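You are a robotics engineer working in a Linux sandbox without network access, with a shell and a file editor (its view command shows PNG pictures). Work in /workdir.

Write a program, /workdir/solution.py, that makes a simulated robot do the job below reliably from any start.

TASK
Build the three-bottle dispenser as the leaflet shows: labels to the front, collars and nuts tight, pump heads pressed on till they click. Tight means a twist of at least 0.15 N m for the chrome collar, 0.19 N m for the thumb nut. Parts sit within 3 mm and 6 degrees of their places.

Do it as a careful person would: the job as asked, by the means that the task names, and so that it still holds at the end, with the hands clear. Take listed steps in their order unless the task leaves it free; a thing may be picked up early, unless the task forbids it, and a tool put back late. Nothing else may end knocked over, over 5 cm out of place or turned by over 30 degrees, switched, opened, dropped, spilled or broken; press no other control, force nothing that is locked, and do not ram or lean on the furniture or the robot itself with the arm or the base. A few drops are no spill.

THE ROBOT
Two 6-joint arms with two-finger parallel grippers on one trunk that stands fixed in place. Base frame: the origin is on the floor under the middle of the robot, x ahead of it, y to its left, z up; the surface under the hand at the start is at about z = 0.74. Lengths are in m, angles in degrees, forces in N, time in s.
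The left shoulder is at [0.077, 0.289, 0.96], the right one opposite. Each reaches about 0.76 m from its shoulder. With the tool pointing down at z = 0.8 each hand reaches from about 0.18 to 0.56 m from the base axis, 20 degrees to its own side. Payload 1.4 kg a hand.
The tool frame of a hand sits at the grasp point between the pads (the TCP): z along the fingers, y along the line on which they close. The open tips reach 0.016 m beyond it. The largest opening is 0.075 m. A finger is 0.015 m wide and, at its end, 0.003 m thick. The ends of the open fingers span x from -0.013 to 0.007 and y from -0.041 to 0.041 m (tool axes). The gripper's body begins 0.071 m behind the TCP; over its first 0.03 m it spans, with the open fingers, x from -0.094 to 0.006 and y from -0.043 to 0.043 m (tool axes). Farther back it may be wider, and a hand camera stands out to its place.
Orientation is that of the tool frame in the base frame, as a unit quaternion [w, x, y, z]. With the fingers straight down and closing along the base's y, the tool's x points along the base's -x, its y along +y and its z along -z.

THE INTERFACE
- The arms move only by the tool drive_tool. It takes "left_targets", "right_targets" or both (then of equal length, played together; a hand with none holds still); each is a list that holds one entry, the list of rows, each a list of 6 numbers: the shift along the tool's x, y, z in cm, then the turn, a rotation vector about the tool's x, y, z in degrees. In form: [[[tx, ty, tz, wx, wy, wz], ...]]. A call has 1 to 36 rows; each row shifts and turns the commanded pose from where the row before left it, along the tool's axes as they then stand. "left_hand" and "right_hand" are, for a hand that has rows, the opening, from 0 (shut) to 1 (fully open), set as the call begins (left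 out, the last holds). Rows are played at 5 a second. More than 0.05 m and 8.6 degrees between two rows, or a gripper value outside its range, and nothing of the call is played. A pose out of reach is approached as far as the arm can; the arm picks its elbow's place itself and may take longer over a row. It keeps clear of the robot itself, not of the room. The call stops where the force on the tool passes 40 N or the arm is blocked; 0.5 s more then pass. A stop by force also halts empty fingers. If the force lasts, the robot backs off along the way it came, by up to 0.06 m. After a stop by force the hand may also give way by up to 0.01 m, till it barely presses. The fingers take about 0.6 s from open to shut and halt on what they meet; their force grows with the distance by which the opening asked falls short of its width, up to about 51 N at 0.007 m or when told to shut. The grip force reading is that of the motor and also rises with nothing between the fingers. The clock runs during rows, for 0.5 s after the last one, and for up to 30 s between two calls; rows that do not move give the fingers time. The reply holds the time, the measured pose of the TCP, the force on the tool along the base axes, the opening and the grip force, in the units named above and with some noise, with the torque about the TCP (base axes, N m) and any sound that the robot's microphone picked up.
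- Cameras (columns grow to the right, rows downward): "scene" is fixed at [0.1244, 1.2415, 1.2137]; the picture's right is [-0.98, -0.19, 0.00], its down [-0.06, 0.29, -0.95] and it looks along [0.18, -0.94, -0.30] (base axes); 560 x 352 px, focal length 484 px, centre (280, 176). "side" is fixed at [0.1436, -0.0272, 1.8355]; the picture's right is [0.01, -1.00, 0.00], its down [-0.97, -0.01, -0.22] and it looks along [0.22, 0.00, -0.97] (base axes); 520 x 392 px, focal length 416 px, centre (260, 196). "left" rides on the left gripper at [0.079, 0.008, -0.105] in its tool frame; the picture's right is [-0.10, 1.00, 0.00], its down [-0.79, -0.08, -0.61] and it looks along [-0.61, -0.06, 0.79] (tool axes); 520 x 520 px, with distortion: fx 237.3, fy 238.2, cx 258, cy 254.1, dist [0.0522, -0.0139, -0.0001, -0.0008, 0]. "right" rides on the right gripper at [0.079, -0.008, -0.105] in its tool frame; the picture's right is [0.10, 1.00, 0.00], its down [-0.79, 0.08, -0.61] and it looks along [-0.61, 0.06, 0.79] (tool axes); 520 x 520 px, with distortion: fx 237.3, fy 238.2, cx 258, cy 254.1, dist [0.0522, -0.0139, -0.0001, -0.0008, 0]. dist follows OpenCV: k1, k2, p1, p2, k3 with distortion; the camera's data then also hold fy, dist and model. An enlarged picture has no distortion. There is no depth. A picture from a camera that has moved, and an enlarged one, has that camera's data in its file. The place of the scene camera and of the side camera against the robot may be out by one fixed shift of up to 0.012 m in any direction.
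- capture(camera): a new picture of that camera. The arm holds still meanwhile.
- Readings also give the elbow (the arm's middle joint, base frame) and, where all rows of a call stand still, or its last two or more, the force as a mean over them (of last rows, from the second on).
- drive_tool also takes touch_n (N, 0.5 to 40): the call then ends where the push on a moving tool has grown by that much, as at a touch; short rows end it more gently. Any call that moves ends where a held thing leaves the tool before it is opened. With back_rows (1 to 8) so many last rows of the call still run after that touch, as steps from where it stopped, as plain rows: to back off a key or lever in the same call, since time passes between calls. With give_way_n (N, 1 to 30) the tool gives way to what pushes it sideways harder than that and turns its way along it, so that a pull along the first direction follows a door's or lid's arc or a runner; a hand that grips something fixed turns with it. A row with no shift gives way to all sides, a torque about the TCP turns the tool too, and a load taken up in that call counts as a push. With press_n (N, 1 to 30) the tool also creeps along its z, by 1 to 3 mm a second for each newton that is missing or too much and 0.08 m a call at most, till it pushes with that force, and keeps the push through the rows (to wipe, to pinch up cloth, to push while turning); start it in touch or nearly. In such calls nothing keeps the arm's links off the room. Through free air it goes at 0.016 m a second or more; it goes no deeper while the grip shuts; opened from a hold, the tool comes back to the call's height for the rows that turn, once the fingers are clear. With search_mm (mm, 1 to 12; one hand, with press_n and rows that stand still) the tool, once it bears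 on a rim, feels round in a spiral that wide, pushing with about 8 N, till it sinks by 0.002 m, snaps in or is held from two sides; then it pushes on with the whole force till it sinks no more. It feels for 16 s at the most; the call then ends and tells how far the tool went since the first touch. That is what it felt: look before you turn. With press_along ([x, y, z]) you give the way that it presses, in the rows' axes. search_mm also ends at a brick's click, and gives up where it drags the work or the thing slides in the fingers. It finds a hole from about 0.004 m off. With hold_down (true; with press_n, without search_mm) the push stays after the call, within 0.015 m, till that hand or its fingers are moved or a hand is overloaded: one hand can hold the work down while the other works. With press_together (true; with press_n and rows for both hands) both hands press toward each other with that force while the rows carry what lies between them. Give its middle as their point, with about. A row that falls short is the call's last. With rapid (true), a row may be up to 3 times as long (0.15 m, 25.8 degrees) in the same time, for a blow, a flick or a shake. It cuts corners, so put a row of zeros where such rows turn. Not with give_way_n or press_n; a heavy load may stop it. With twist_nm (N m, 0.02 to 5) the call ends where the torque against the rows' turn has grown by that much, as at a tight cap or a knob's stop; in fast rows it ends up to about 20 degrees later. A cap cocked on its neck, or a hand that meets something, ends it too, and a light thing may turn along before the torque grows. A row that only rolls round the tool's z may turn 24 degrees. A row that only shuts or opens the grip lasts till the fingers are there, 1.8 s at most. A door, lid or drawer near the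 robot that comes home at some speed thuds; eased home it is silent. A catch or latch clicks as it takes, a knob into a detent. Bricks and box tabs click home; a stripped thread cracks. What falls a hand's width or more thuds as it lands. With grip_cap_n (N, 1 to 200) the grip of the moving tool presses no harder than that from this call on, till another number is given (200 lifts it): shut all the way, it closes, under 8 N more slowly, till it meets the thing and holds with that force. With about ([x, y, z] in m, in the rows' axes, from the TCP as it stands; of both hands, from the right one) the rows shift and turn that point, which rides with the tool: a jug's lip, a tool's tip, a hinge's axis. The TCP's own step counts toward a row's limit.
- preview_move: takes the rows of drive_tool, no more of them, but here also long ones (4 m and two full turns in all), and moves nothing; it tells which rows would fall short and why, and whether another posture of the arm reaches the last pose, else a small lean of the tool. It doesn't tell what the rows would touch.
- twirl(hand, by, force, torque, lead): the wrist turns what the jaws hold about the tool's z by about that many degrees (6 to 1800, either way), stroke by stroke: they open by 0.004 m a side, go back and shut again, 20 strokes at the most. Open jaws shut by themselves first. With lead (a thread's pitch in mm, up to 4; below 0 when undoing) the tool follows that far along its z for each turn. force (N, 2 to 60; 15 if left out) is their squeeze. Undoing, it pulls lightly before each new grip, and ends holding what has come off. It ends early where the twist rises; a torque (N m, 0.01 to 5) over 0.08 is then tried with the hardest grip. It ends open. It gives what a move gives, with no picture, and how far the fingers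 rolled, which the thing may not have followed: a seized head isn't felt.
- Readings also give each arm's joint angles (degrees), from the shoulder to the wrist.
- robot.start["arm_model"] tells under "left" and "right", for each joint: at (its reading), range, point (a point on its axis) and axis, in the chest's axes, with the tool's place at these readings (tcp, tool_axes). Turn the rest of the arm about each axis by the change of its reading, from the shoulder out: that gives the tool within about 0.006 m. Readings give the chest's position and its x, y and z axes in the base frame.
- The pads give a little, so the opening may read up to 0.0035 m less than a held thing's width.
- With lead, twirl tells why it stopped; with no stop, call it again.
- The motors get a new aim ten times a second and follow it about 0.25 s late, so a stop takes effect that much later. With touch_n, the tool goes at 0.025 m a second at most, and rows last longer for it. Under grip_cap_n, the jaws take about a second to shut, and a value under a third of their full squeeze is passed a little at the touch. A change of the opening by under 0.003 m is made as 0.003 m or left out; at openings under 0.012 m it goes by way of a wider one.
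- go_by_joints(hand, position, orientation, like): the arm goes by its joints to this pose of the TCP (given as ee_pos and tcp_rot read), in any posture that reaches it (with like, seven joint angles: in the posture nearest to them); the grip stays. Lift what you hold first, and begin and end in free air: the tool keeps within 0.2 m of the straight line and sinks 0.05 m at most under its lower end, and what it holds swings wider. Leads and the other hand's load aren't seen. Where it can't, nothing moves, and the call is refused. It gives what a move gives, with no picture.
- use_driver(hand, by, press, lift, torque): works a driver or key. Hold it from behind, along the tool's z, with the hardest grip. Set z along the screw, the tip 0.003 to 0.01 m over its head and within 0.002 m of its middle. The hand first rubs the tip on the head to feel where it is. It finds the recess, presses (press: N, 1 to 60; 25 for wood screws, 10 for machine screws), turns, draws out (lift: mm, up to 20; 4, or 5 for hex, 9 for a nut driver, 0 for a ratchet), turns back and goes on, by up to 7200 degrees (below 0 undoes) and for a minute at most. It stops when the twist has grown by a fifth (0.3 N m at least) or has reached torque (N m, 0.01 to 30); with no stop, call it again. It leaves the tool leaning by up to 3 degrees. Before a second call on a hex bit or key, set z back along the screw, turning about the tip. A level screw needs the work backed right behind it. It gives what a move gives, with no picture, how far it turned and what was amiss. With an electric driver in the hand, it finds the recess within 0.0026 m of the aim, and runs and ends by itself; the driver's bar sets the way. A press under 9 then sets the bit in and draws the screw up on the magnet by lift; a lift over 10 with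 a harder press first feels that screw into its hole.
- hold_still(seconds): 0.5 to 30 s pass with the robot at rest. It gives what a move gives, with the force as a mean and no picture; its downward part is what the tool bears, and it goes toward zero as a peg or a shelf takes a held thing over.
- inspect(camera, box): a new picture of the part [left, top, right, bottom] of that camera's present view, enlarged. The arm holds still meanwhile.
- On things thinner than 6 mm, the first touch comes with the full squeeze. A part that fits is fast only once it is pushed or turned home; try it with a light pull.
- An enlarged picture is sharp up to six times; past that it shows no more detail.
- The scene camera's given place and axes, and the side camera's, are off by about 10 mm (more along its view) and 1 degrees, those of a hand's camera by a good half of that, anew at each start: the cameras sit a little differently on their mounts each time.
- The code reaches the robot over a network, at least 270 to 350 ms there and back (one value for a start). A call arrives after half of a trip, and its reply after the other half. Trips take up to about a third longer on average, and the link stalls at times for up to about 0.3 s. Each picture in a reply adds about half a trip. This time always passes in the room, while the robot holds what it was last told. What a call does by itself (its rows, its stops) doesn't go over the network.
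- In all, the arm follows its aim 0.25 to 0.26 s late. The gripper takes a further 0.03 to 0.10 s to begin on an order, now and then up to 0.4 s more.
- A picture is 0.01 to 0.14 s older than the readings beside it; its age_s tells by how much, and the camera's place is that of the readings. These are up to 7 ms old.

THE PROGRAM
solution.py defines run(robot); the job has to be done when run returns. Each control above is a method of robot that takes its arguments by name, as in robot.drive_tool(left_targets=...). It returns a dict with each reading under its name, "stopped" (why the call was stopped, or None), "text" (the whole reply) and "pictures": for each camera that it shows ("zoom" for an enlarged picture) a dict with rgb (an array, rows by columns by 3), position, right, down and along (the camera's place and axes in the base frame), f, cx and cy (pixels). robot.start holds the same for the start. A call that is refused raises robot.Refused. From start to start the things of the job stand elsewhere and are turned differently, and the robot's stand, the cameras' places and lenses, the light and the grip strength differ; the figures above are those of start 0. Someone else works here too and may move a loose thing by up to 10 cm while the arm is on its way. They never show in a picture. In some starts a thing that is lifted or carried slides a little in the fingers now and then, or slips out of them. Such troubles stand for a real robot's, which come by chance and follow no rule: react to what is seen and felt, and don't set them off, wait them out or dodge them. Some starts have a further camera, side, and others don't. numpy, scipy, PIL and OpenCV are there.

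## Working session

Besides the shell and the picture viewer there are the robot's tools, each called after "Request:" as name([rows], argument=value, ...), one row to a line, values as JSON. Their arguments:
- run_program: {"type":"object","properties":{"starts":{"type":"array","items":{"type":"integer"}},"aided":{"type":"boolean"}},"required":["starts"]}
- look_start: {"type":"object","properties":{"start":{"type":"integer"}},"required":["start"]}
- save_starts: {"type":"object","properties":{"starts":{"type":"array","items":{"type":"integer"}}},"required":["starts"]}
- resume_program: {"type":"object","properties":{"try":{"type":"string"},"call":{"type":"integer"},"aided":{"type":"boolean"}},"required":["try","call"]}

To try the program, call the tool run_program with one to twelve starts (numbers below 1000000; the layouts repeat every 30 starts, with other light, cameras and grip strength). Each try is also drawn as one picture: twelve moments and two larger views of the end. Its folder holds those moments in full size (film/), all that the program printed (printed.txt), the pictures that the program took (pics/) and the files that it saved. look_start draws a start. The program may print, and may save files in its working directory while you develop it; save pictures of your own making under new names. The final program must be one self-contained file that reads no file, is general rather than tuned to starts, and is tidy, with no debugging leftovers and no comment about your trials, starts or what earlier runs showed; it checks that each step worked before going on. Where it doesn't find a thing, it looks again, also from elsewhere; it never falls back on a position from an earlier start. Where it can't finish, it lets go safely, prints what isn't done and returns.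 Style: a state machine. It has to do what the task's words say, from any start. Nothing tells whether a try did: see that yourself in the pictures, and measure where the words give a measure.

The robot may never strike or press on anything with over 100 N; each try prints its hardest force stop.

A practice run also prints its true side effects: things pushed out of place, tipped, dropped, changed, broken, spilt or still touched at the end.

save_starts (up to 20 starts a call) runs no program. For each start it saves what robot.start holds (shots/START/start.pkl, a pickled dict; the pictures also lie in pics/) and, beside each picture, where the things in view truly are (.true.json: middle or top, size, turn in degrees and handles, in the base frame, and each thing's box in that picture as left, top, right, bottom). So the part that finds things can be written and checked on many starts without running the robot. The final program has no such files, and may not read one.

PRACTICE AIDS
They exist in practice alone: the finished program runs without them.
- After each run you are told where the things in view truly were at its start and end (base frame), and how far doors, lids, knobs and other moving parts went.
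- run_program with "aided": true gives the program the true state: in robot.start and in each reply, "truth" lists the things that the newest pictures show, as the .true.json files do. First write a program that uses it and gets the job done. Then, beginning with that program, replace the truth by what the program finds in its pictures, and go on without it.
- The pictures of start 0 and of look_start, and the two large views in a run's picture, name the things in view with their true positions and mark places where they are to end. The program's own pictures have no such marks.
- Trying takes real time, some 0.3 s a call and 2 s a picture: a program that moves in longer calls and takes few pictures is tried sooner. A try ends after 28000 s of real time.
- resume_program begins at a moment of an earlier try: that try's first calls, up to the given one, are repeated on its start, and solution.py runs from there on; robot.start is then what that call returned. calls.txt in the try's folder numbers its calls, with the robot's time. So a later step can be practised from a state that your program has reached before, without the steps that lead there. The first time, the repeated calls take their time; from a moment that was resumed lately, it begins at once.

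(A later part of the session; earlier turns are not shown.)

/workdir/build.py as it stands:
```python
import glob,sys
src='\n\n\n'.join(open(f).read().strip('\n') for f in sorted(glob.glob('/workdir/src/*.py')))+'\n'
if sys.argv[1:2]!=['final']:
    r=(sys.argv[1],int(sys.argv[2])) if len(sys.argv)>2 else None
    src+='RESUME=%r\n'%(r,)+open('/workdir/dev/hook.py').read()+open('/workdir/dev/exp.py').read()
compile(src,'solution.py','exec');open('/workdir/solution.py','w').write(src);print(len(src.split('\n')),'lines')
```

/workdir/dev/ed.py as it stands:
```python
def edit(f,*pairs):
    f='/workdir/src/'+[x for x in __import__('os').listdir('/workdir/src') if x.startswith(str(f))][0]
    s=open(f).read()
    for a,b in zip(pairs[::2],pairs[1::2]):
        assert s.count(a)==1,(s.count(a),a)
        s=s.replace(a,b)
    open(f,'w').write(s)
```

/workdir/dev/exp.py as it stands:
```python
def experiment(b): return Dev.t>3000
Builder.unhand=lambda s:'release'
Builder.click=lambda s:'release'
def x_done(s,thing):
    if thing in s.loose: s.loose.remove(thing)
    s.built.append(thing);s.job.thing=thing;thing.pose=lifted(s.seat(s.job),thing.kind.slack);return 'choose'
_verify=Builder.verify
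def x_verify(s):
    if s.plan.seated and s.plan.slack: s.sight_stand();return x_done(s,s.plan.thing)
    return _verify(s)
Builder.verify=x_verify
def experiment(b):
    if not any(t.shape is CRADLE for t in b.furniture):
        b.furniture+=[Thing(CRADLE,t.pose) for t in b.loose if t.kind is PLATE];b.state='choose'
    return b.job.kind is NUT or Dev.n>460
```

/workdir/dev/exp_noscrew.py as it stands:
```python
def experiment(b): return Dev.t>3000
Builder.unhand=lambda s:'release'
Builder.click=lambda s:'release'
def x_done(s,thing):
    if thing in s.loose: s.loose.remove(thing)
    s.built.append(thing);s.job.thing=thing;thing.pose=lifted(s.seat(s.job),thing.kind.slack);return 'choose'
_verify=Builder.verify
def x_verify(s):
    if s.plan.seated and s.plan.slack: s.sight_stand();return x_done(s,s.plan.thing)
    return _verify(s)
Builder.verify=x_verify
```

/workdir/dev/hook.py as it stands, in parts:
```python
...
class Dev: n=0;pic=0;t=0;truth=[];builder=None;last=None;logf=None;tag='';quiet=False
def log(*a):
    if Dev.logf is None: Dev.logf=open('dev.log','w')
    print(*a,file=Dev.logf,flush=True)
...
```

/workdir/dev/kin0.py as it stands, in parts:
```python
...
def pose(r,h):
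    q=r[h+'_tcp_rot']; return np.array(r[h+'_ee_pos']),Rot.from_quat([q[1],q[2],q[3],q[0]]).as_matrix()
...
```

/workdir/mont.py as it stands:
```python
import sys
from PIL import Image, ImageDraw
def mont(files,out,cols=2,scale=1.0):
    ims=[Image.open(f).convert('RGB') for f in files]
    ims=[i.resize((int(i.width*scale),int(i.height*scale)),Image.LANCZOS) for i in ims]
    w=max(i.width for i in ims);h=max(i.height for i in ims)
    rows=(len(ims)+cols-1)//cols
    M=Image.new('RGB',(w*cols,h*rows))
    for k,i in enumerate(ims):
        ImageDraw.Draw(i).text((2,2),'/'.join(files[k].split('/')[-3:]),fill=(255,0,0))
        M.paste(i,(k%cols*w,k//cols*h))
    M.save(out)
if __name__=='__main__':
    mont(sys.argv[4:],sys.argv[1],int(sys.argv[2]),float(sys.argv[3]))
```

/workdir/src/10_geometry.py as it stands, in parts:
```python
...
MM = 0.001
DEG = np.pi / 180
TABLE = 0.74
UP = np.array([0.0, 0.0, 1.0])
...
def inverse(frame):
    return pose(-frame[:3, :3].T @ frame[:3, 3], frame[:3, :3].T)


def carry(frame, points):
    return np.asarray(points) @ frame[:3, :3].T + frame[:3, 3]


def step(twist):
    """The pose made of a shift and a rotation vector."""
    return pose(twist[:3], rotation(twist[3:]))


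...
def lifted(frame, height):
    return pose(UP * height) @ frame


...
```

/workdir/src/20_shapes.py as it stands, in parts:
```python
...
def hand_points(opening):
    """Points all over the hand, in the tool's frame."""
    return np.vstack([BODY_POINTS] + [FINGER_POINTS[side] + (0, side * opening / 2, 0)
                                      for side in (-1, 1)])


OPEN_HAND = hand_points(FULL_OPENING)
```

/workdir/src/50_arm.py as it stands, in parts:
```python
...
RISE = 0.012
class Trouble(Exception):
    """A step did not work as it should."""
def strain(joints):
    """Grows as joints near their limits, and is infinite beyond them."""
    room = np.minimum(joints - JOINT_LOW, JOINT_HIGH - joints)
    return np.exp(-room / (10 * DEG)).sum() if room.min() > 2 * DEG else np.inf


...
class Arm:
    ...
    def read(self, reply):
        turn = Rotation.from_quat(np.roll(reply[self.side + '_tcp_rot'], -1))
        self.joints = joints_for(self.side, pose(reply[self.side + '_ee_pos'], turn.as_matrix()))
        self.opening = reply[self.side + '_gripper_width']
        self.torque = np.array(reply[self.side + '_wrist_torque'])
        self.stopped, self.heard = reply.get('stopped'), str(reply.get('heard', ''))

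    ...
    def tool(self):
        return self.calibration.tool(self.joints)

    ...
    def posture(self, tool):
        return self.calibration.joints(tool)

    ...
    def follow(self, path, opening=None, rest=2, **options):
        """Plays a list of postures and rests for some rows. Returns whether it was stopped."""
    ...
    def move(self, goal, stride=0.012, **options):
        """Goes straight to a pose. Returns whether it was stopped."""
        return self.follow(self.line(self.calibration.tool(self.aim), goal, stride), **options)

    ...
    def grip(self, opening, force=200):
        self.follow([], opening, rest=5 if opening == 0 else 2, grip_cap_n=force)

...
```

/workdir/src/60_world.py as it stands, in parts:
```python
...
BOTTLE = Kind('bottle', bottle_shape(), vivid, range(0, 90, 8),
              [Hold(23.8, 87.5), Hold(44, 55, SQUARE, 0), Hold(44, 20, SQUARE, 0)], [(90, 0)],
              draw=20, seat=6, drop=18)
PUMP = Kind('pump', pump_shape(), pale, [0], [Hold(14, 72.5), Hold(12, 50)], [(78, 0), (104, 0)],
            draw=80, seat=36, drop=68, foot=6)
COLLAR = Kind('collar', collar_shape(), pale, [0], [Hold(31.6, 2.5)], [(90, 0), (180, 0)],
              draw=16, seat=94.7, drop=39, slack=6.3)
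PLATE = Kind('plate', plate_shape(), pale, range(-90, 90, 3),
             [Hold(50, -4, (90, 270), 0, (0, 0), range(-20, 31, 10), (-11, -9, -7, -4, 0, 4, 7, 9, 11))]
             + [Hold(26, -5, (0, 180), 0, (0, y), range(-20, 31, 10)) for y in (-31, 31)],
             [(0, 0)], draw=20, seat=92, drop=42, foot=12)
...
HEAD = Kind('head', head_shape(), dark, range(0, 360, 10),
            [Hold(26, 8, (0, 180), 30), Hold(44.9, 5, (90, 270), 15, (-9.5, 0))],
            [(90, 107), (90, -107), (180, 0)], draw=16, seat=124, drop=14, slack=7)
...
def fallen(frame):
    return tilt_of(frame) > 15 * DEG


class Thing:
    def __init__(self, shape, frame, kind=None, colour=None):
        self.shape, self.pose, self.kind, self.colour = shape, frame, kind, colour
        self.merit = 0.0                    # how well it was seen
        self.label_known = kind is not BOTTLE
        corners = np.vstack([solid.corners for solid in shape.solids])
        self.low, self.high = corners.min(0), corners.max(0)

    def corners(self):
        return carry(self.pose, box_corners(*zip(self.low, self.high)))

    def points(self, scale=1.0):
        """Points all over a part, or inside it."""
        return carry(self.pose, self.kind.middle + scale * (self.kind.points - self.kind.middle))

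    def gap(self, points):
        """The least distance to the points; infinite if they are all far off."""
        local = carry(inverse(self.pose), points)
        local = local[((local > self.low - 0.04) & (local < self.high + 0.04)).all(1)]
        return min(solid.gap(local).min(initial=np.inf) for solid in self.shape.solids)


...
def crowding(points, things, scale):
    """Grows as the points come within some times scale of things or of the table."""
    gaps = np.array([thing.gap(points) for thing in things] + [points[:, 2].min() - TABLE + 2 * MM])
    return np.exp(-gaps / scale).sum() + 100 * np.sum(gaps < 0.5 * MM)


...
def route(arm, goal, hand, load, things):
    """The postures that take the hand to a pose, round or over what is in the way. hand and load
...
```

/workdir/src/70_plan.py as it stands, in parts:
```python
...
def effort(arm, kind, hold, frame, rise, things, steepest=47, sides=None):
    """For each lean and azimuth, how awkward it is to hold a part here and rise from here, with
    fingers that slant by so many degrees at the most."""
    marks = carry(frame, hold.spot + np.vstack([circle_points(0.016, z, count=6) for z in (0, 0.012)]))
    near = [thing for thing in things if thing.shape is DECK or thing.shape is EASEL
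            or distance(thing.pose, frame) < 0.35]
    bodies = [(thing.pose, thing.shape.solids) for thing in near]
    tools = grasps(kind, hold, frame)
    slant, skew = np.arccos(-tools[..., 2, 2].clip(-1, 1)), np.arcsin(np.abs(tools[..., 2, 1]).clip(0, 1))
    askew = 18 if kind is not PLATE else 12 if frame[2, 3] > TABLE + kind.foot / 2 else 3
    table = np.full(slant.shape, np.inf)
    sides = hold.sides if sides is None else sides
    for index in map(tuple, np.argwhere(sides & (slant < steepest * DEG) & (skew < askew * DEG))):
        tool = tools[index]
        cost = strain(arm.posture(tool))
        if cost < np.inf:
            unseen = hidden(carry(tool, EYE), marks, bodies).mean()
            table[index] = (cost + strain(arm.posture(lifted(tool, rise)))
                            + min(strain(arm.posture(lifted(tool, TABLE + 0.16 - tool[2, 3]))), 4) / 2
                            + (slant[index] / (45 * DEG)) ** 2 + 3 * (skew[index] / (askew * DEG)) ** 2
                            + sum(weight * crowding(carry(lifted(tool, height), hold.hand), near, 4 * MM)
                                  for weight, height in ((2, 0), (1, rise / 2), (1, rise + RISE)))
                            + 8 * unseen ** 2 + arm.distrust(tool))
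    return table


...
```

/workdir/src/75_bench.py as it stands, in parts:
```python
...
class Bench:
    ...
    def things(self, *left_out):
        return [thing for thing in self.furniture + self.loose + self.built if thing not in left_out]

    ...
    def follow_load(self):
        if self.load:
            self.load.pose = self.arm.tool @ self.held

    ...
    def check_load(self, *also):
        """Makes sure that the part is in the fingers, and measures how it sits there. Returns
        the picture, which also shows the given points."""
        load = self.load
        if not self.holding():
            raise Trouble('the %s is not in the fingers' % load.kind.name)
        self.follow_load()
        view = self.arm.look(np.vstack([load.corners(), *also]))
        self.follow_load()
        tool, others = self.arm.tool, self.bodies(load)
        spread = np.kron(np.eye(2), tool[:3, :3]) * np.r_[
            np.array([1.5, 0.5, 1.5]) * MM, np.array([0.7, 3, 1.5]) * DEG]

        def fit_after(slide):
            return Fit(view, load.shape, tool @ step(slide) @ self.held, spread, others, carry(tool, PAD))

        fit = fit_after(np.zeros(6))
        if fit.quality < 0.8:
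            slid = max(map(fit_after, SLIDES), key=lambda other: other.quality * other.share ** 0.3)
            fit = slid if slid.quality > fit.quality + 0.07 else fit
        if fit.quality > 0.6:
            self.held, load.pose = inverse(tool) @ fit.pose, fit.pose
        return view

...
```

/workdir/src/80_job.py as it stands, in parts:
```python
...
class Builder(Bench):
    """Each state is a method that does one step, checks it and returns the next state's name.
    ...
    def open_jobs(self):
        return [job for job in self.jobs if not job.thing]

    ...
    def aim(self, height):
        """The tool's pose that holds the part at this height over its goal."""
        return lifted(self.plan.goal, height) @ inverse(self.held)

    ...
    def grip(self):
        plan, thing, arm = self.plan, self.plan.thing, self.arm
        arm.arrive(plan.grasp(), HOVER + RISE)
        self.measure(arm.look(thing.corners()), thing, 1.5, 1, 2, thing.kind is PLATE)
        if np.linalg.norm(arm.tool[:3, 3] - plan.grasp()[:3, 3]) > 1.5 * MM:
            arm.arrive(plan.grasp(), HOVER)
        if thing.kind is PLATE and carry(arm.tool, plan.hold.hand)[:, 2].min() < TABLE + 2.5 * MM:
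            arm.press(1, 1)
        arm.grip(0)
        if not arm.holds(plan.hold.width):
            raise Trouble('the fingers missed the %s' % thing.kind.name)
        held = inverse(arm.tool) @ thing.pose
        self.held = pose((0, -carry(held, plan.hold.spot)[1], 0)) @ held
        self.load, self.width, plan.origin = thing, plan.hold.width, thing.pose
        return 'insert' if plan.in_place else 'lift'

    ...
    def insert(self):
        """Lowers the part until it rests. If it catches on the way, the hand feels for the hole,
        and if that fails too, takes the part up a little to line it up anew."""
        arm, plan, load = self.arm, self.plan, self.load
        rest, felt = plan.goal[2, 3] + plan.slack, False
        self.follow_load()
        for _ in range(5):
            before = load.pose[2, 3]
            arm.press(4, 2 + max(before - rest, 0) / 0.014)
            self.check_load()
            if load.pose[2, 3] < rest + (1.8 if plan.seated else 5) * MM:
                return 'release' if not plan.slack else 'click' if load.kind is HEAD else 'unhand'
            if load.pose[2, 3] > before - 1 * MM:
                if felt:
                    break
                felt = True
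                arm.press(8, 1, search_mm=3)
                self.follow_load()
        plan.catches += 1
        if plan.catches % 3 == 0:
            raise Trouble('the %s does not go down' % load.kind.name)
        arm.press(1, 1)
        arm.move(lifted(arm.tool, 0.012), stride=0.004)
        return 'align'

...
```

```bash
cd /workdir && python3 mont.py pics/m.png 3 1 runs/026_start2/v/0391.png runs/026_start2/v/0405.png runs/026_start2/v/0419.png; for r in 025_start1 025_start6 025_start16 02[234]_*; do r=$(basename $r); for f in runs/$r; do [ -f $f/dev.log ] && echo $f && awk '/== insert.*plate/{p=1} /== (release|align|recover)/{p=0} p' $f/dev.log | grep -v == | cut -c1-150; done; done
```

```text
runs/025_start1
 #366 762s l n23 [0. 0. 0.] press=4 F [ 0.8 -0.6  1.2] T [-0.07, 0.26, -0.2] w48.8 f55   
  v367 plate q0.92 n127 sh0.52 d [ 0.  -0.8 -0.2  0.7 -0.   0.3] at [ 0.9 -0.2 91.3] tilt1.1 yaw0.3 vs truth [-7.9 -9.1  0.3] yaw 0 (tilt 2)
runs/025_start6
 #328 736s l n26 [0. 0. 0.] press=4 F [-0.4  0.2 -0.4] T [0.07, 0.01, -0.01] w49.3 f58   
  v329 plate q0.85 n117 sh0.51 d [ 0.1  0.1  0.4  0.3 -0.1 -0.1] at [ 0.2 -0.1 96.3] tilt0.3 yaw0.9 vs truth [-7.2  8.9  0.3] yaw 1 (tilt 1)
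 #330 739s l n11 [0. 0. 0.] press=4 F [-0.1  0.2  3.6] T [-0.01, 0.02, 0.0] w49.3 f58   
  v331 plate q0.92 n123 sh0.50 d [ 0.1  0.6  0.2 -0.2 -0.1 -0. ] at [ 0.5 -0.2 90.9] tilt0.4 yaw0.8 vs truth [-6.9  9.7 -1.1] yaw 1 (tilt 0)
runs/025_start16
 #306 690s l n25 [0. 0. 0.] press=4 F [ 0.1 -0.2 -0.5] T [0.01, 0.06, -0.04] w49.3 f58   
  v307 plate q0.88 n140 sh0.60 d [ 0.3  0.2  0.7  0.3  0.1 -0.1] at [ 0.4 -0.3 97.8] tilt0.2 yaw-4.0 vs truth [17.5 -9.  -1.2] yaw -4 (tilt 0)
 #308 694s l n12 [0. 0. 0.] press=4 F [-0.6  0.2  2.7] T [0.04, -0.05, 0.05] w49.3 f58   
  v309 plate q0.91 n141 sh0.58 d [ 0.   0.5  0.1 -0.1 -0.  -0. ] at [ 0.5 -0.3 90.6] tilt0.2 yaw-4.1 vs truth [17.7 -8.9 -1.4] yaw -4 (tilt 0)
runs/022_start10
 #346 823s l n21 [0. 0. 0.] press=4 F [-0.3  0.   0.8] T [-0.07, 0.21, -0.02] w49.1 f52   
  v347 plate q0.91 n173 sh0.71 d [ 0.2  0.   0.4  0.2  0.1 -0. ] at [109.3 296.4  12.8] tilt0.4 yaw4.5 vs truth [-6.9 10.2  0.8] yaw 2 (tilt 1)
 #374 888s l n22 [0. 0. 0.] press=4 F [-1.1 -0.1  1.6] T [0.02, -0.17, 0.0] w49.4 f52   
  v375 plate q0.87 n190 sh0.81 d [ 0.2 -0.2 -0.4 -0.3  0.2 -0.1] at [109.1 296.2  12.8] tilt0.5 yaw4.7 vs truth [-6.1  9.1  0.8] yaw 2 (tilt 0)
 #400 949s l n22 [0. 0. 0.] press=4 F [-1.4 -0.1  1.9] T [0.06, -0.11, 0.03] w49.4 f52   
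  v401 plate q0.87 n189 sh0.81 d [ 0.2  0.4 -0.1  0.1  0.6  0. ] at [108.8 296.9  13.1] tilt0.6 yaw4.9 vs truth [-6.4  9.8  1.1] yaw 2 (tilt 0)
 #428 1013s l n21 [0. 0. 0.] press=4 F [-0.6  0.1  1.7] T [-0.07, 0.23, -0.07] w49.4 f51   
  v429 plate q0.84 n183 sh0.81 d [0.  0.7 0.3 0.5 0.5 0.2] at [109.5 296.3  13.3] tilt0.3 yaw5.1 vs truth [-6.7  9.2  1.3] yaw 2 (tilt 0)
runs/022_start11
 #342 806s l n21 [0. 0. 0.] press=4 F [-0.5 -0.1  0.6] T [0.01, 0.13, -0.03] w49.2 f52   
  v343 plate q0.92 n163 sh0.66 d [ 0.1 -0.1  0.3  0.5 -0.1 -0. ] at [109.3 301.5  12.9] tilt0.4 yaw1.0 vs truth [-12.5  13.8   0.9] yaw 1 (tilt 3)
 #371 869s l n22 [0. 0. 0.] press=4 F [-0.9 -0.1  0.8] T [-0.02, 0.17, -0.02] w49.2 f53   
  v372 plate q0.89 n153 sh0.63 d [ 0.1 -0.1 -0.  -0.   0.2  0. ] at [109.7 301.4  11.9] tilt0.4 yaw1.3 vs truth [-12.2  14.7  -0.1] yaw 1 (tilt 1)
 #402 936s l n21 [0. 0. 0.] press=4 F [-0.7 -0.2  0.7] T [-0.03, 0.17, -0.02] w49.2 f53   
  v403 plate q0.91 n159 sh0.64 d [ 0.1 -0.  -0.1  0.5  0.3  0.1] at [111.4 300.8  11.7] tilt0.8 yaw1.3 vs truth [-12.5  15.1  -0.3] yaw 1 (tilt 0)
 #429 995s l n22 [0. 0. 0.] press=4 F [-0.4 -0.   0.8] T [-0.08, 0.16, -0.05] w48.8 f53   
  v430 plate q0.88 n154 sh0.65 d [ 0.1 -0.3 -0.2  0.6  0.4  0. ] at [111.5 299.9  11.8] tilt0.9 yaw1.4 vs truth [-12.3  14.2  -0.2] yaw 1 (tilt 0)
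 #456 1054s l n22 [0. 0. 0.] press=4 F [-0.1 -0.1  0.7] T [0.02, 0.2, 0.03] w49.2 f52   
  v457 plate q0.91 n157 sh0.64 d [0.  0.2 0.2 0.1 0.2 0. ] at [112.6 300.1  11.7] tilt0.3 yaw1.4 vs truth [-12.2  15.4  -0.3] yaw 1 (tilt 1)
 #483 1113s l n21 [0. 0. 0.] press=4 F [-0.6 -0.1  0.5] T [-0.05, 0.18, 0.0] w48.8 f53   
  v484 plate q0.90 n158 sh0.65 d [ 0.   0.1  0.  -0.   0.3  0. ] at [113.9 299.2  11.6] tilt1.0 yaw1.3 vs truth [-12.   14.6  -0.4] yaw 1 (tilt 0)
runs/022_start12
 #282 698s l n26 [0. 0. 0.] press=4 F [-0.1 -0.  -0.3] T [0.0, 0.04, 0.03] w49.0 f57   
  v283 plate q0.91 n128 sh0.52 d [ 0.2 -0.5  0.4  0.6 -0.3 -0.1] at [ 0.2 -0.9 97.1] tilt0.7 yaw-0.7 vs truth [ 0.4 11.6  2.1] yaw -1 (tilt 1)
 #284 702s l n11 [0. 0. 0.] press=4 F [-0.4  0.1  3.8] T [-0.03, -0.02, 0.03] w49.0 f57   
  v285 plate q0.93 n129 sh0.51 d [ 0.   0.6  0.2 -0.5  0.  -0. ] at [ 0.6 -0.3 93.4] tilt0.5 yaw-0.7 vs truth [ 0.8 12.2  1.4] yaw -1 (tilt 0)
runs/022_start13
 #313 773s l n28 [0. 0. 0.] press=4 F [-0.2  0.1 -0.3] T [-0.01, 0.04, 0.03] w49.0 f59   
  v314 plate q0.94 n123 sh0.49 d [ 0.   0.1  0.3 -0.1 -0.1  0. ] at [ 0.8 -0.1 96.9] tilt0.2 yaw-0.7 vs truth [19.2 -2.9  1.9] yaw -1 (tilt 1)
 #315 776s l n11 [0. 0. 0.] press=4 F [-0.3  0.   3.8] T [0.05, -0.02, -0.02] w49.0 f59   
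  v316 plate q0.94 n122 sh0.48 d [ 0.   0.4  0.2 -0.1  0.1 -0. ] at [ 1.2 -0.1 93.2] tilt0.3 yaw-0.7 vs truth [19.6 -2.   1.2] yaw -1 (tilt 0)
runs/022_start6
 #200 522s r n25 [0. 0. 0.] press=4 F [ 0.1 -0.2 -0.3] T [-0.02, 0.04, 0.01] w49.0 f58   
  v201 plate q0.89 n167 sh0.70 d [ 0.  -0.3  0.3  0.2 -0.1  0. ] at [ 0.4 -0.1 96.3] tilt0.2 yaw0.7 vs truth [-8.1  8.8  1.3] yaw 1 (tilt 1)
 #202 526s r n11 [0. 0. 0.] press=4 F [-0.2 -0.2  4. ] T [0.05, 0.01, 0.02] w49.0 f58   
  v203 plate q0.90 n166 sh0.69 d [ 0.  0.  0. -0.  0.  0.] at [ 0.3 -0.7 93.1] tilt0.1 yaw0.7 vs truth [-7.2  8.2  1.1] yaw 1 (tilt 1)
runs/022_start7
 #327 716s l n26 [0. 0. 0.] press=4 F [ 2.1 -2.   0.3] T [0.05, 0.07, 0.0] w49.1 f51   
  v328 plate q0.87 n132 sh0.56 d [ 0.3 -0.3  0.4  0.1 -0.  -0.2] at [-0.  -0.2 92.6] tilt0.7 yaw0.5 vs truth [ -5.7 -25.9   0.6] yaw 1 (tilt 1)
runs/022_start8
 #303 703s l n22 [0. 0. 0.] press=4 F [-0.6 -0.2  1. ] T [0.03, 0.15, 0.05] w49.0 f53   
  v304 plate q0.85 n181 sh0.79 d [0.  0.2 0.2 0.2 0.  0.1] at [110.5 301.4  13.7] tilt0.3 yaw1.9 vs truth [-7.3 18.5  1.7] yaw 2 (tilt 1)
 #329 759s l n21 [0. 0. 0.] press=4 F [-0.9 -0.1  1. ] T [0.09, -0.09, 0.12] w49.0 f53   
  v330 plate q0.84 n179 sh0.79 d [0.  0.2 0.2 0.2 0.1 0. ] at [110.9 302.2  13.3] tilt0.6 yaw1.8 vs truth [-6.8 19.3  1.3] yaw 2 (tilt 0)
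 #355 815s l n22 [0. 0. 0.] press=4 F [-0.2 -0.3  1.6] T [0.0, 0.1, 0.05] w49.0 f52   
  v356 plate q0.86 n185 sh0.79 d [ 0.1 -0.2  0.5  0.1 -0.3 -0. ] at [111.6 301.3  15.4] tilt0.7 yaw1.5 vs truth [-7.2 18.5  3.4] yaw 2 (tilt 3)
 #381 873s l n22 [0. 0. 0.] press=4 F [-0.8 -0.1  0.7] T [-0.04, 0.12, 0.01] w49.0 f53   
  v382 plate q0.88 n189 sh0.79 d [ 0.  -0.1  0.2  0.5 -0.2  0. ] at [110.5 300.4  14.2] tilt0.4 yaw1.4 vs truth [-7.2 17.5  2.2] yaw 2 (tilt 2)
 #412 939s l n23 [0. 0. 0.] press=4 F [-1.  -0.2  0.9] T [-0.03, 0.17, -0.04] w49.0 f53   
  v413 plate q0.85 n181 sh0.79 d [0.  0.3 0.2 0.1 0.1 0. ] at [110.9 302.8  13.4] tilt0.3 yaw1.4 vs truth [-6.9 18.9  1.4] yaw 2 (tilt 0)
 #441 1003s l n23 [0. 0. 0.] press=4 F [-1.2 -0.2  0.9] T [0.05, 0.16, -0.01] w49.0 f53   
  v442 plate q0.88 n189 sh0.79 d [ 0.   0.3  0.2  0.3 -0.1  0. ] at [110.5 302.3  14. ] tilt0.5 yaw1.1 vs truth [-7.3 18.4  2. ] yaw 2 (tilt 1)
 #475 1075s l n22 [0. 0. 0.] press=4 F [-0.9 -0.2  1. ] T [0.06, 0.15, -0.06] w49.0 f53   
  v476 plate q0.85 n182 sh0.79 d [ 0.1  0.1  0.1 -0.1  0.2  0.1] at [110.3 303.9  13.3] tilt0.5 yaw1.0 vs truth [-7.6 19.   1.3] yaw 2 (tilt 0)
runs/022_start9
 #353 836s l n21 [0. 0. 0.] press=4 F [-0.2 -0.2  0. ] T [-0.07, 0.08, -0.01] w49.0 f59   
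  v354 plate q0.86 n184 sh0.79 d [ 0.2  0.7  0.6 -0.  -0.1 -0. ] at [112.8 298.8  13.2] tilt0.3 yaw-2.3 vs truth [13.1  5.5  1.2] yaw -2 (tilt 0)
 #380 900s l n21 [0. 0. 0.] press=4 F [-0.3 -0.  -0.2] T [-0.04, -0.03, 0.02] w49.2 f59   
  v381 plate q0.87 n186 sh0.79 d [ 0.2  0.5  0.6  0.2 -0.1 -0.1] at [113.8 300.4  13.2] tilt0.3 yaw-2.3 vs truth [12.2  6.1  1.2] yaw -2 (tilt 0)
 #407 963s l n21 [0. 0. 0.] press=4 F [-0.3 -0.2 -0.1] T [-0.03, -0.06, -0.03] w49.2 f61   
  v408 plate q0.86 n184 sh0.79 d [ 0.2  0.6  0.6  0.  -0.  -0.1] at [114.2 299.6  13.1] tilt0.2 yaw-2.5 vs truth [12.5  5.3  1.1] yaw -2 (tilt 0)
 #434 1027s l n21 [0. 0. 0.] press=4 F [-0.2 -0.1  0.1] T [-0.05, -0.21, -0.03] w49.0 f60   
  v435 plate q0.84 n178 sh0.79 d [ 0.2  0.3  0.4  0.1 -0.1 -0. ] at [114.  299.4  12.7] tilt0.4 yaw-2.6 vs truth [12.3  6.   0.7] yaw -2 (tilt 0)
 #461 1091s l n21 [0. 0. 0.] press=4 F [-0.4 -0.2 -0. ] T [-0.02, -0.1, 0.02] w49.0 f60   
  v462 plate q0.84 n178 sh0.79 d [ 0.2  0.3  0.5  0.1  0.  -0. ] at [113.9 298.5  12.9] tilt0.5 yaw-2.8 vs truth [12.1  6.1  0.9] yaw -2 (tilt 0)
 #489 1154s l n21 [0. 0. 0.] press=4 F [-0.3 -0.1  0.2] T [-0.03, -0.17, -0.01] w49.0 f60   
  v490 plate q0.84 n180 sh0.79 d [ 0.1  0.1  0.4  0.  -0.1 -0.1] at [113.1 298.2  12.4] tilt0.6 yaw-2.7 vs truth [12.4  5.9  0.4] yaw -2 (tilt 0)
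 #523 1231s l n21 [0. 0. 0.] press=4 F [-0.4 -0.1 -0. ] T [-0.18, 0.0, -0.03] w49.2 f60   
  v524 plate q0.85 n178 sh0.78 d [ 0.2  0.5  0.5  0.1 -0.1 -0.1] at [113.6 298.8  13.2] tilt0.3 yaw-2.8 vs truth [12.8  5.5  1.2] yaw -2 (tilt 0)
runs/023_start12
 #311 693s l n25 [0. 0. 0.] press=4 F [ 0.  -0.3  4. ] T [0.01, -0.03, -0.04] w49.3 f57   
  v312 plate q0.64 n120 sh0.69 d [-0.   0.  -0.1 -0.7 -0.1 -0. ] at [  0.7   0.6 133.7] tilt0.7 yaw-0.5 vs truth [-0.2 -7.4 -0.3] yaw -1 (tilt 0)
 #313 710s l n5 [0. 0. 0.] press=8 search=3 F [-0.3  0.3  7.6] T [-0.07, 0.01, -0.03] w49.3 f57  {'the left tool went since the first touch': [0.0007,
 #314 716s l n24 [0. 0. 0.] press=4 F [-2.1  1.7  4.1] T [0.02, 0.01, -0.04] w49.3 f57   
  v315 plate q0.60 n108 sh0.67 d [ 0.  -0.7  0.2 -1.   0.1 -0.1] at [  1.1  -1.1 133.8] tilt0.7 yaw-0.3 vs truth [ -0.8 -10.2  -0.2] yaw -0 (tilt 1)
 #316 719s l n5 [0. 0. 0.] press=1 F [-1.7  1.6  1.5] T [-0.02, -0.03, -0.02] w49.3 f57   
 #317 721s l n6 [ -1.5  -0.2 -11.9]  F [-2.1  1.4 -1.4] T [-0.03, -0.04, 0.03] w49.3 f57   
 #325 735s l n27 [0. 0. 0.] press=4 F [-0.2 -0.2  3.3] T [0.0, -0.03, -0.02] w49.3 f57   
  v326 plate q0.65 n117 sh0.66 d [ 0.3  1.   0.7 -0.4  0.  -0.2] at [ -1.7   3.1 134.6] tilt0.3 yaw-0.6 vs truth [-0.5 -6.9  1.6] yaw -1 (tilt 1)
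 #327 741s l n25 [0. 0. 0.] press=4 F [-0.8  0.3  4.1] T [-0.09, 0.01, -0.01] w49.3 f57   
  v328 plate q0.63 n114 sh0.67 d [-0.  -2.  -0.1  0.2  0.1 -0. ] at [  0.1   0.9 134.6] tilt0.0 yaw-0.6 vs truth [ 0.3 -9.1  0.6] yaw -1 (tilt 1)
 #329 759s l n5 [0. 0. 0.] press=8 search=3 F [0.  0.1 7.6] T [-0.14, -0.01, -0.01] w49.3 f57  {'the left tool went since the first touch': [0.0005, 0
 #330 765s l n24 [0. 0. 0.] press=4 F [-0.8  0.7  4.2] T [0.06, 0.04, -0.02] w49.3 f57   
  v331 plate q0.64 n114 sh0.66 d [-0.2 -0.9 -0.3 -1.4  0.   0.2] at [  0.4  -1.3 134.1] tilt0.8 yaw-0.5 vs truth [ -1.5 -11.3   0.1] yaw -1 (tilt 1)
 #332 768s l n5 [0. 0. 0.] press=1 F [-1.1  1.   0.5] T [0.05, 0.06, 0.03] w49.3 f57   
 #333 770s l n6 [ -1.1  -0.2 -11.9]  F [-2.6  2.1 -1.2] T [0.0, 0.01, 0.02] w49.3 f57   
 #342 786s l n27 [0. 0. 0.] press=4 F [ 0.  -0.6  3.4] T [0.03, 0.0, 0.0] w49.3 f57   
  v343 plate q0.64 n113 sh0.65 d [-0.2 -0.2 -0.6 -0.7  0.1  0.2] at [  1.2   0.5 134.8] tilt0.9 yaw-0.4 vs truth [  0.3 -13.6   0.8] yaw -0 (tilt 1)
 #344 792s l n25 [0. 0. 0.] press=4 F [-0.6  0.   3.7] T [-0.03, 0.01, 0.02] w49.3 f56   
  v345 plate q0.64 n114 sh0.66 d [-0.   0.3  0.1 -0.  -0.1 -0. ] at [  2.1   1.1 134.4] tilt1.1 yaw-0.4 vs truth [  0.3 -12.9   0.4] yaw -0 (tilt 0)
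 #346 810s l n5 [0. 0. 0.] press=8 search=3 F [-0.1  0.1  7.6] T [-0.08, 0.07, 0.05] w49.3 f57  {'the left tool went since the first touch': [0.0008, 
 #347 816s l n24 [0. 0. 0.] press=4 F [-1.9  1.7  3.9] T [0.06, 0.0, 0.0] w49.3 f57   
  v348 plate q0.66 n117 sh0.66 d [ 0.1 -0.2  0.2 -0.1  0.2  0. ] at [  1.9  -1.8 134. ] tilt1.0 yaw-1.0 vs truth [ -2.  -15.8   0. ] yaw -1 (tilt 0)
!! insert: the plate does not go down
 #359 836s l n25 [0. 0. 0.] press=4 F [ 0.3 -0.8  3.9] T [-0.05, -0.02, 0.01] w49.3 f57   
  v360 plate q0.65 n113 sh0.64 d [-0.   0.4 -0.1 -0.2 -0.1  0. ] at [  1.    1.  135.4] tilt0.5 yaw-0.7 vs truth [  0.1 -15.    1.4] yaw -1 (tilt 1)
 #361 855s l n5 [0. 0. 0.] press=8 search=3 F [-0.1 -0.1  7.5] T [-0.06, -0.01, -0.1] w49.3 f56  {'the left tool went since the first touch': [0.0006,
 #362 860s l n25 [0. 0. 0.] press=4 F [-0.8  0.8  4.4] T [-0.02, -0.04, 0.0] w49.3 f57   
  v363 plate q0.61 n105 sh0.64 d [-0.2  0.4 -0.7 -1.4  0.1  0.2] at [  1.9  -1.  133.9] tilt0.9 yaw-0.7 vs truth [ -1.  -17.   -0.1] yaw -1 (tilt 1)
 #364 863s l n5 [0. 0. 0.] press=1 F [-1.3  1.   1.2] T [0.03, -0.03, 0.03] w49.3 f57   
 #365 865s l n6 [ -0.7  -0.2 -12. ]  F [-1.6  1.1 -1.6] T [-0.03, -0.02, 0.0] w49.3 f57   
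 #374 881s l n28 [0. 0. 0.] press=4 F [ 0.1 -0.3  3.3] T [0.01, 0.0, -0.02] w49.3 f56   
  v375 plate q0.65 n113 sh0.64 d [-0.2 -0.4 -0.8 -1.  -0.1  0.2] at [  0.7  -0.3 134.3] tilt1.2 yaw-0.0 vs truth [ -1.1 -18.3   0.3] yaw -1 (tilt 0)
 #376 888s l n25 [0. 0. 0.] press=4 F [-0.5  0.2  3.6] T [-0.08, -0.01, -0.05] w49.3 f57   
  v377 plate q0.64 n111 sh0.64 d [-0.   0.  -0.2 -0.1 -0.   0. ] at [  2.    0.5 133.9] tilt1.3 yaw0.1 vs truth [  0.1 -17.6  -0.1] yaw -1 (tilt 0)
 #378 906s l n5 [0. 0. 0.] press=8 search=3 F [ 0.5 -0.2  7.5] T [-0.1, 0.0, 0.06] w49.3 f57  {'the left tool went since the first touch': [0.0005, 0.
 #379 911s l n24 [0. 0. 0.] press=4 F [-1.   1.1  3.9] T [-0.05, 0.04, -0.02] w49.3 f56   
  v380 plate q0.65 n111 sh0.63 d [ 0.1 -0.9  0.3  0.   0.1 -0. ] at [  2.4  -1.6 134. ] tilt1.2 yaw0.0 vs truth [ -1.5 -19.6   0. ] yaw -1 (tilt 0)
 #381 914s l n5 [0. 0. 0.] press=1 F [-1.4  1.1  1.1] T [0.0, -0.02, 0.02] w49.3 f57   
 #382 916s l n6 [ -0.5  -0.1 -12. ]  F [-2.   1.4 -1.8] T [0.0, -0.05, -0.03] w49.3 f57   
 #391 932s l n26 [0. 0. 0.] press=4 F [ 1.2 -1.1  3.1] T [-0.08, -0.02, 0.04] w49.3 f56   
  v392 plate q0.65 n111 sh0.63 d [-0.  -0.3 -0.1  0.  -0.  -0. ] at [ -0.1   0.3 135.3] tilt0.4 yaw-0.8 vs truth [  0.  -21.7   1.3] yaw -1 (tilt 1)
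 #393 938s l n25 [0. 0. 0.] press=4 F [ 0.3 -0.2  3.8] T [-0.13, -0.05, 0.03] w49.3 f57   
  v394 plate q0.65 n111 sh0.63 d [-0.  -0.  -0.2 -0.1  0.1  0. ] at [  0.7   0.7 134.5] tilt0.6 yaw-0.7 vs truth [ -0.1 -21.3   0.5] yaw -1 (tilt 0)
 #395 956s l n5 [0. 0. 0.] press=8 search=3 F [ 0.1 -0.2  7.6] T [-0.08, -0.01, 0.11] w49.3 f57  {'the left tool went since the first touch': [0.0006,
 #396 962s l n24 [0. 0. 0.] press=4 F [-0.8  0.7  3.7] T [-0.06, 0.0, -0.01] w49.3 f56   
  v397 plate q0.66 n112 sh0.63 d [-0.2 -0.3 -0.5 -0.4  0.   0.2] at [  1.1  -0.7 134. ] tilt1.0 yaw-1.2 vs truth [ -0.7 -22.8  -0. ] yaw -1 (tilt 0)
!! insert: the plate does not go down
 #403 977s l n16 [0. 0. 0.] press=4 F [-0.8 -0.   0.9] T [-0.18, -0.05, -0.04] w49.3 f57   
  v404 plate q0.62 n111 sh0.66 d [ 0.3  0.5  1.3  4.2 -0.1 -0.3] at [113.2 299.4  19.3] tilt3.8 yaw-2.1 vs truth [  3.3 -19.8   7.3] yaw -1 (tilt 4)
 #405 981s l n12 [0. 0. 0.] press=4 F [-0.8  0.   4.2] T [-0.17, -0.17, -0.01] w49.3 f57   
  v406 plate q0.63 n106 sh0.62 d [-0.   0.1 -0.2 -3.8 -0.1  0. ] at [112.9 299.6  12.9] tilt0.3 yaw-2.0 vs truth [  3.  -19.6   0.9] yaw -1 (tilt 0)
 #431 1050s l n27 [0. 0. 0.] press=4 F [-0.3  0.1 -0.4] T [0.01, 0.0, 0.02] w49.0 f56   
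  v432 plate q0.90 n129 sh0.53 d [ 0.1  0.1  0.7  0.9 -0.3 -0.1] at [-0.1  0.8 98. ] tilt0.5 yaw-0.5 vs truth [ 0.1 11.8  2. ] yaw -1 (tilt 1)
 #433 1054s l n12 [0. 0. 0.] press=4 F [ 0.3 -0.2  3.7] T [-0.01, 0.03, -0.01] w49.0 f57   
  v434 plate q0.89 n124 sh0.52 d [ 0.   0.5  0.1 -0.5  0.1 -0. ] at [-0.4  1.1 92.4] tilt0.3 yaw-0.5 vs truth [-0.2 12.1  0.4] yaw -1 (tilt 0)
runs/023_start14
 #355 804s l n24 [0. 0. 0.] press=4 F [0.3 0.2 0.3] T [-0.16, -0.01, -0.05] w49.2 f58   
  v356 plate q0.87 n114 sh0.49 d [ 0.2  0.1  0.2 -2.6  0.2 -0.2] at [ -2.4  -0.5 106.2] tilt2.4 yaw-2.2 vs truth [-8.2 -3.   5.2] yaw -2 (tilt 2)
 #357 809s l n15 [0. 0. 0.] press=4 F [-0.  -0.1  1.1] T [0.16, 0.06, 0.04] w49.2 f59   
  v358 plate q0.88 n113 sh0.47 d [ 0.1  0.3  0.2  0.8  0.2 -0. ] at [-1.2  0.2 94.7] tilt1.4 yaw-2.1 vs truth [-7.9 -3.4  2.7] yaw -2 (tilt 1)
 #359 812s l n10 [0. 0. 0.] press=4 F [ 0.1 -0.2  3.3] T [-0.03, 0.08, -0.03] w49.2 f59   
  v360 plate q0.90 n115 sh0.47 d [ 0.   0.   0.1  0.9  0.2 -0. ] at [-1.1  0.4 92.7] tilt0.6 yaw-2.0 vs truth [-7.9 -3.2  0.7] yaw -2 (tilt 0)
runs/023_start6
 #325 691s l n24 [0. 0. 0.] press=4 F [ 0.3 -0.3 -0.4] T [-0.02, 0.03, 0.02] w49.0 f58   
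  v326 plate q0.93 n132 sh0.53 d [ 0.1 -0.6  0.4  0.1 -0.3 -0.1] at [ 0.1  1.1 96.6] tilt0.8 yaw0.6 vs truth [-7.2  8.9  3.6] yaw 1 (tilt 1)
 #327 695s l n11 [0. 0. 0.] press=4 F [-0.5  0.5  3. ] T [-0.09, 0.01, 0.01] w49.0 f58   
  v328 plate q0.91 n127 sh0.51 d [ 0.   0.4  0.1 -0.7 -0.1 -0.1] at [ 0.2  1.  92.6] tilt0.3 yaw0.5 vs truth [-7.1  8.8  0.6] yaw 0 (tilt 0)
runs/023_start8
 #280 613s l n26 [0. 0. 0.] press=4 F [-0.4  0.2 -0.2] T [-0.02, 0.04, -0.01] w49.0 f53   
  v281 plate q0.92 n154 sh0.62 d [-0.  -0.2 -0.2 -0.7 -0.1  0.1] at [ 0.1 -0.4 93. ] tilt0.8 yaw2.3 vs truth [ 3.6 13.4  1. ] yaw 2 (tilt 1)
runs/024_start8
```

View /workdir/pics/m.png

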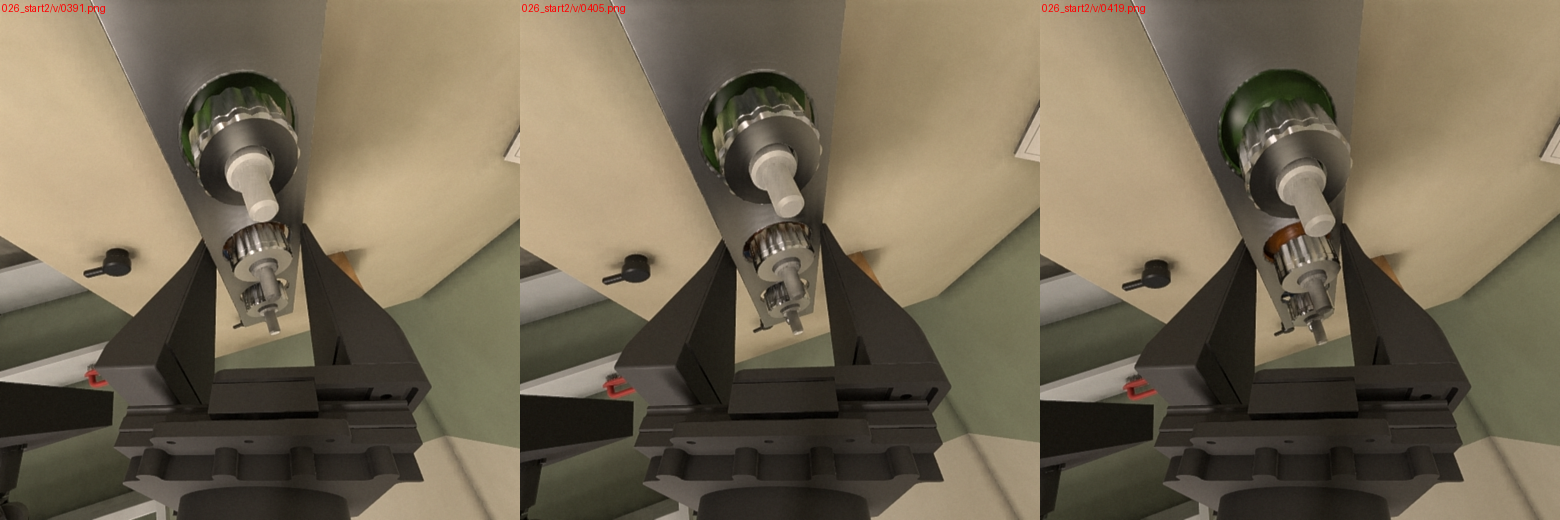

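```bash
cd /workdir && python3 - <<'E'
exec(open('/workdir/dev/ed.py').read())
edit(70,"3 * (skew[index] / (askew * DEG)) ** 2","8 * (skew[index] / (askew * DEG)) ** 4")
edit(80,"""        if thing.kind is PLATE and carry(arm.tool, plan.hold.hand)[:, 2].min() < TABLE + 2.5 * MM:
""","""        if flat_on_table(thing.kind, thing.pose):
""",
"""            if load.pose[2, 3] < rest + (1.8 if plan.seated else 5) * MM:
                return 'release' if not plan.slack else 'click' if load.kind is HEAD else 'unhand'
            if load.pose[2, 3] > before - 1 * MM:
""","""            stalled = load.pose[2, 3] > before - 1 * MM
            if load.pose[2, 3] < rest + (8 if stalled and not plan.slack else 1.8) * MM:
                return 'release' if not plan.slack else 'click' if load.kind is HEAD else 'unhand'
            if stalled:
""")
edit(70,"12 if frame[2, 3] > TABLE + kind.foot / 2 else 3","3 if flat_on_table(kind, frame) else 12")
edit(60,"""class Thing:""","""def flat_on_table(kind, frame):
    return kind is PLATE and frame[2, 3] < TABLE + kind.foot / 2


class Thing:""")
edit(75,"np.array([0.7, 3, 1.5]) * DEG]","np.array([4 if load.kind is PLATE else 0.7, 3, 1.5]) * DEG]")
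E
cat > dev/exp_drop.py <<'E'
# deliberate practice drops: DROPS maps (kind name, along) -> (share of the way, extra tilt in degrees)
def experiment(b): return Dev.t>4000 or (b.state=='choose' and not any((j.kind.name,round(j.along*1e3)) in DROPS for j in b.open_jobs()) and b.job)
_bring=Builder.bring;dropped=set()
def x_bring(s):
    key=(s.job.kind.name,round(s.job.along*1e3))
    if key in DROPS and s.job.tries==1 and key not in dropped:
        dropped.add(key);share,tilt=DROPS[key];arm=s.arm
        way=route(arm,lifted(s.aim(s.plan.drop+.006),RISE),hand_points(arm.opening),carry(s.held,s.load.kind.points),s.things(s.load))
        arm.follow(way[:int(len(way)*share)])
        if tilt:
            c=[arm.tool@step(np.array([0,0,0,0,t*DEG,0])) for t in(tilt,-tilt)]
            arm.move(lifted(min(c,key=lambda T:min(strain(arm.posture(T)),50)+crowding(carry(lifted(T,.03),OPEN_HAND),s.things(s.load),4*MM)),.03*(s.load.kind is not BOTTLE)))
        arm.grip(.07);arm.grip(0);s.follow_load();log('!! DROP at',(carry(inverse(s.stand.pose),s.load.pose[:3,3])/MM).round())
        raise Trouble('dropped')
    return _bring(s)
Builder.bring=x_bring
def x_give_up(s):
    log('!! GAVE UP',s.job);s.troubles=0;s.load=s.plan=None
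    s.furniture+=[t for t in s.loose if fallen(t.pose)];s.loose=[t for t in s.loose if not fallen(t.pose)]
    s.jobs=[j for j in s.jobs if j is not s.job and not(j.along==s.job.along and j.thing is None and j.kind in(PUMP,COLLAR,HEAD) and s.job.kind in(BOTTLE,PUMP))]
    return 'choose'
Builder.give_up=x_give_up
E
cat dev/exp_noscrew.py dev/exp_drop.py > dev/exp.py; echo "DROPS={('pump',62):(.25,0),('pump',0):(.55,0),('pump',-62):(.85,0)}" >> dev/exp.py; python3 build.py
```

```text
2194 lines
```

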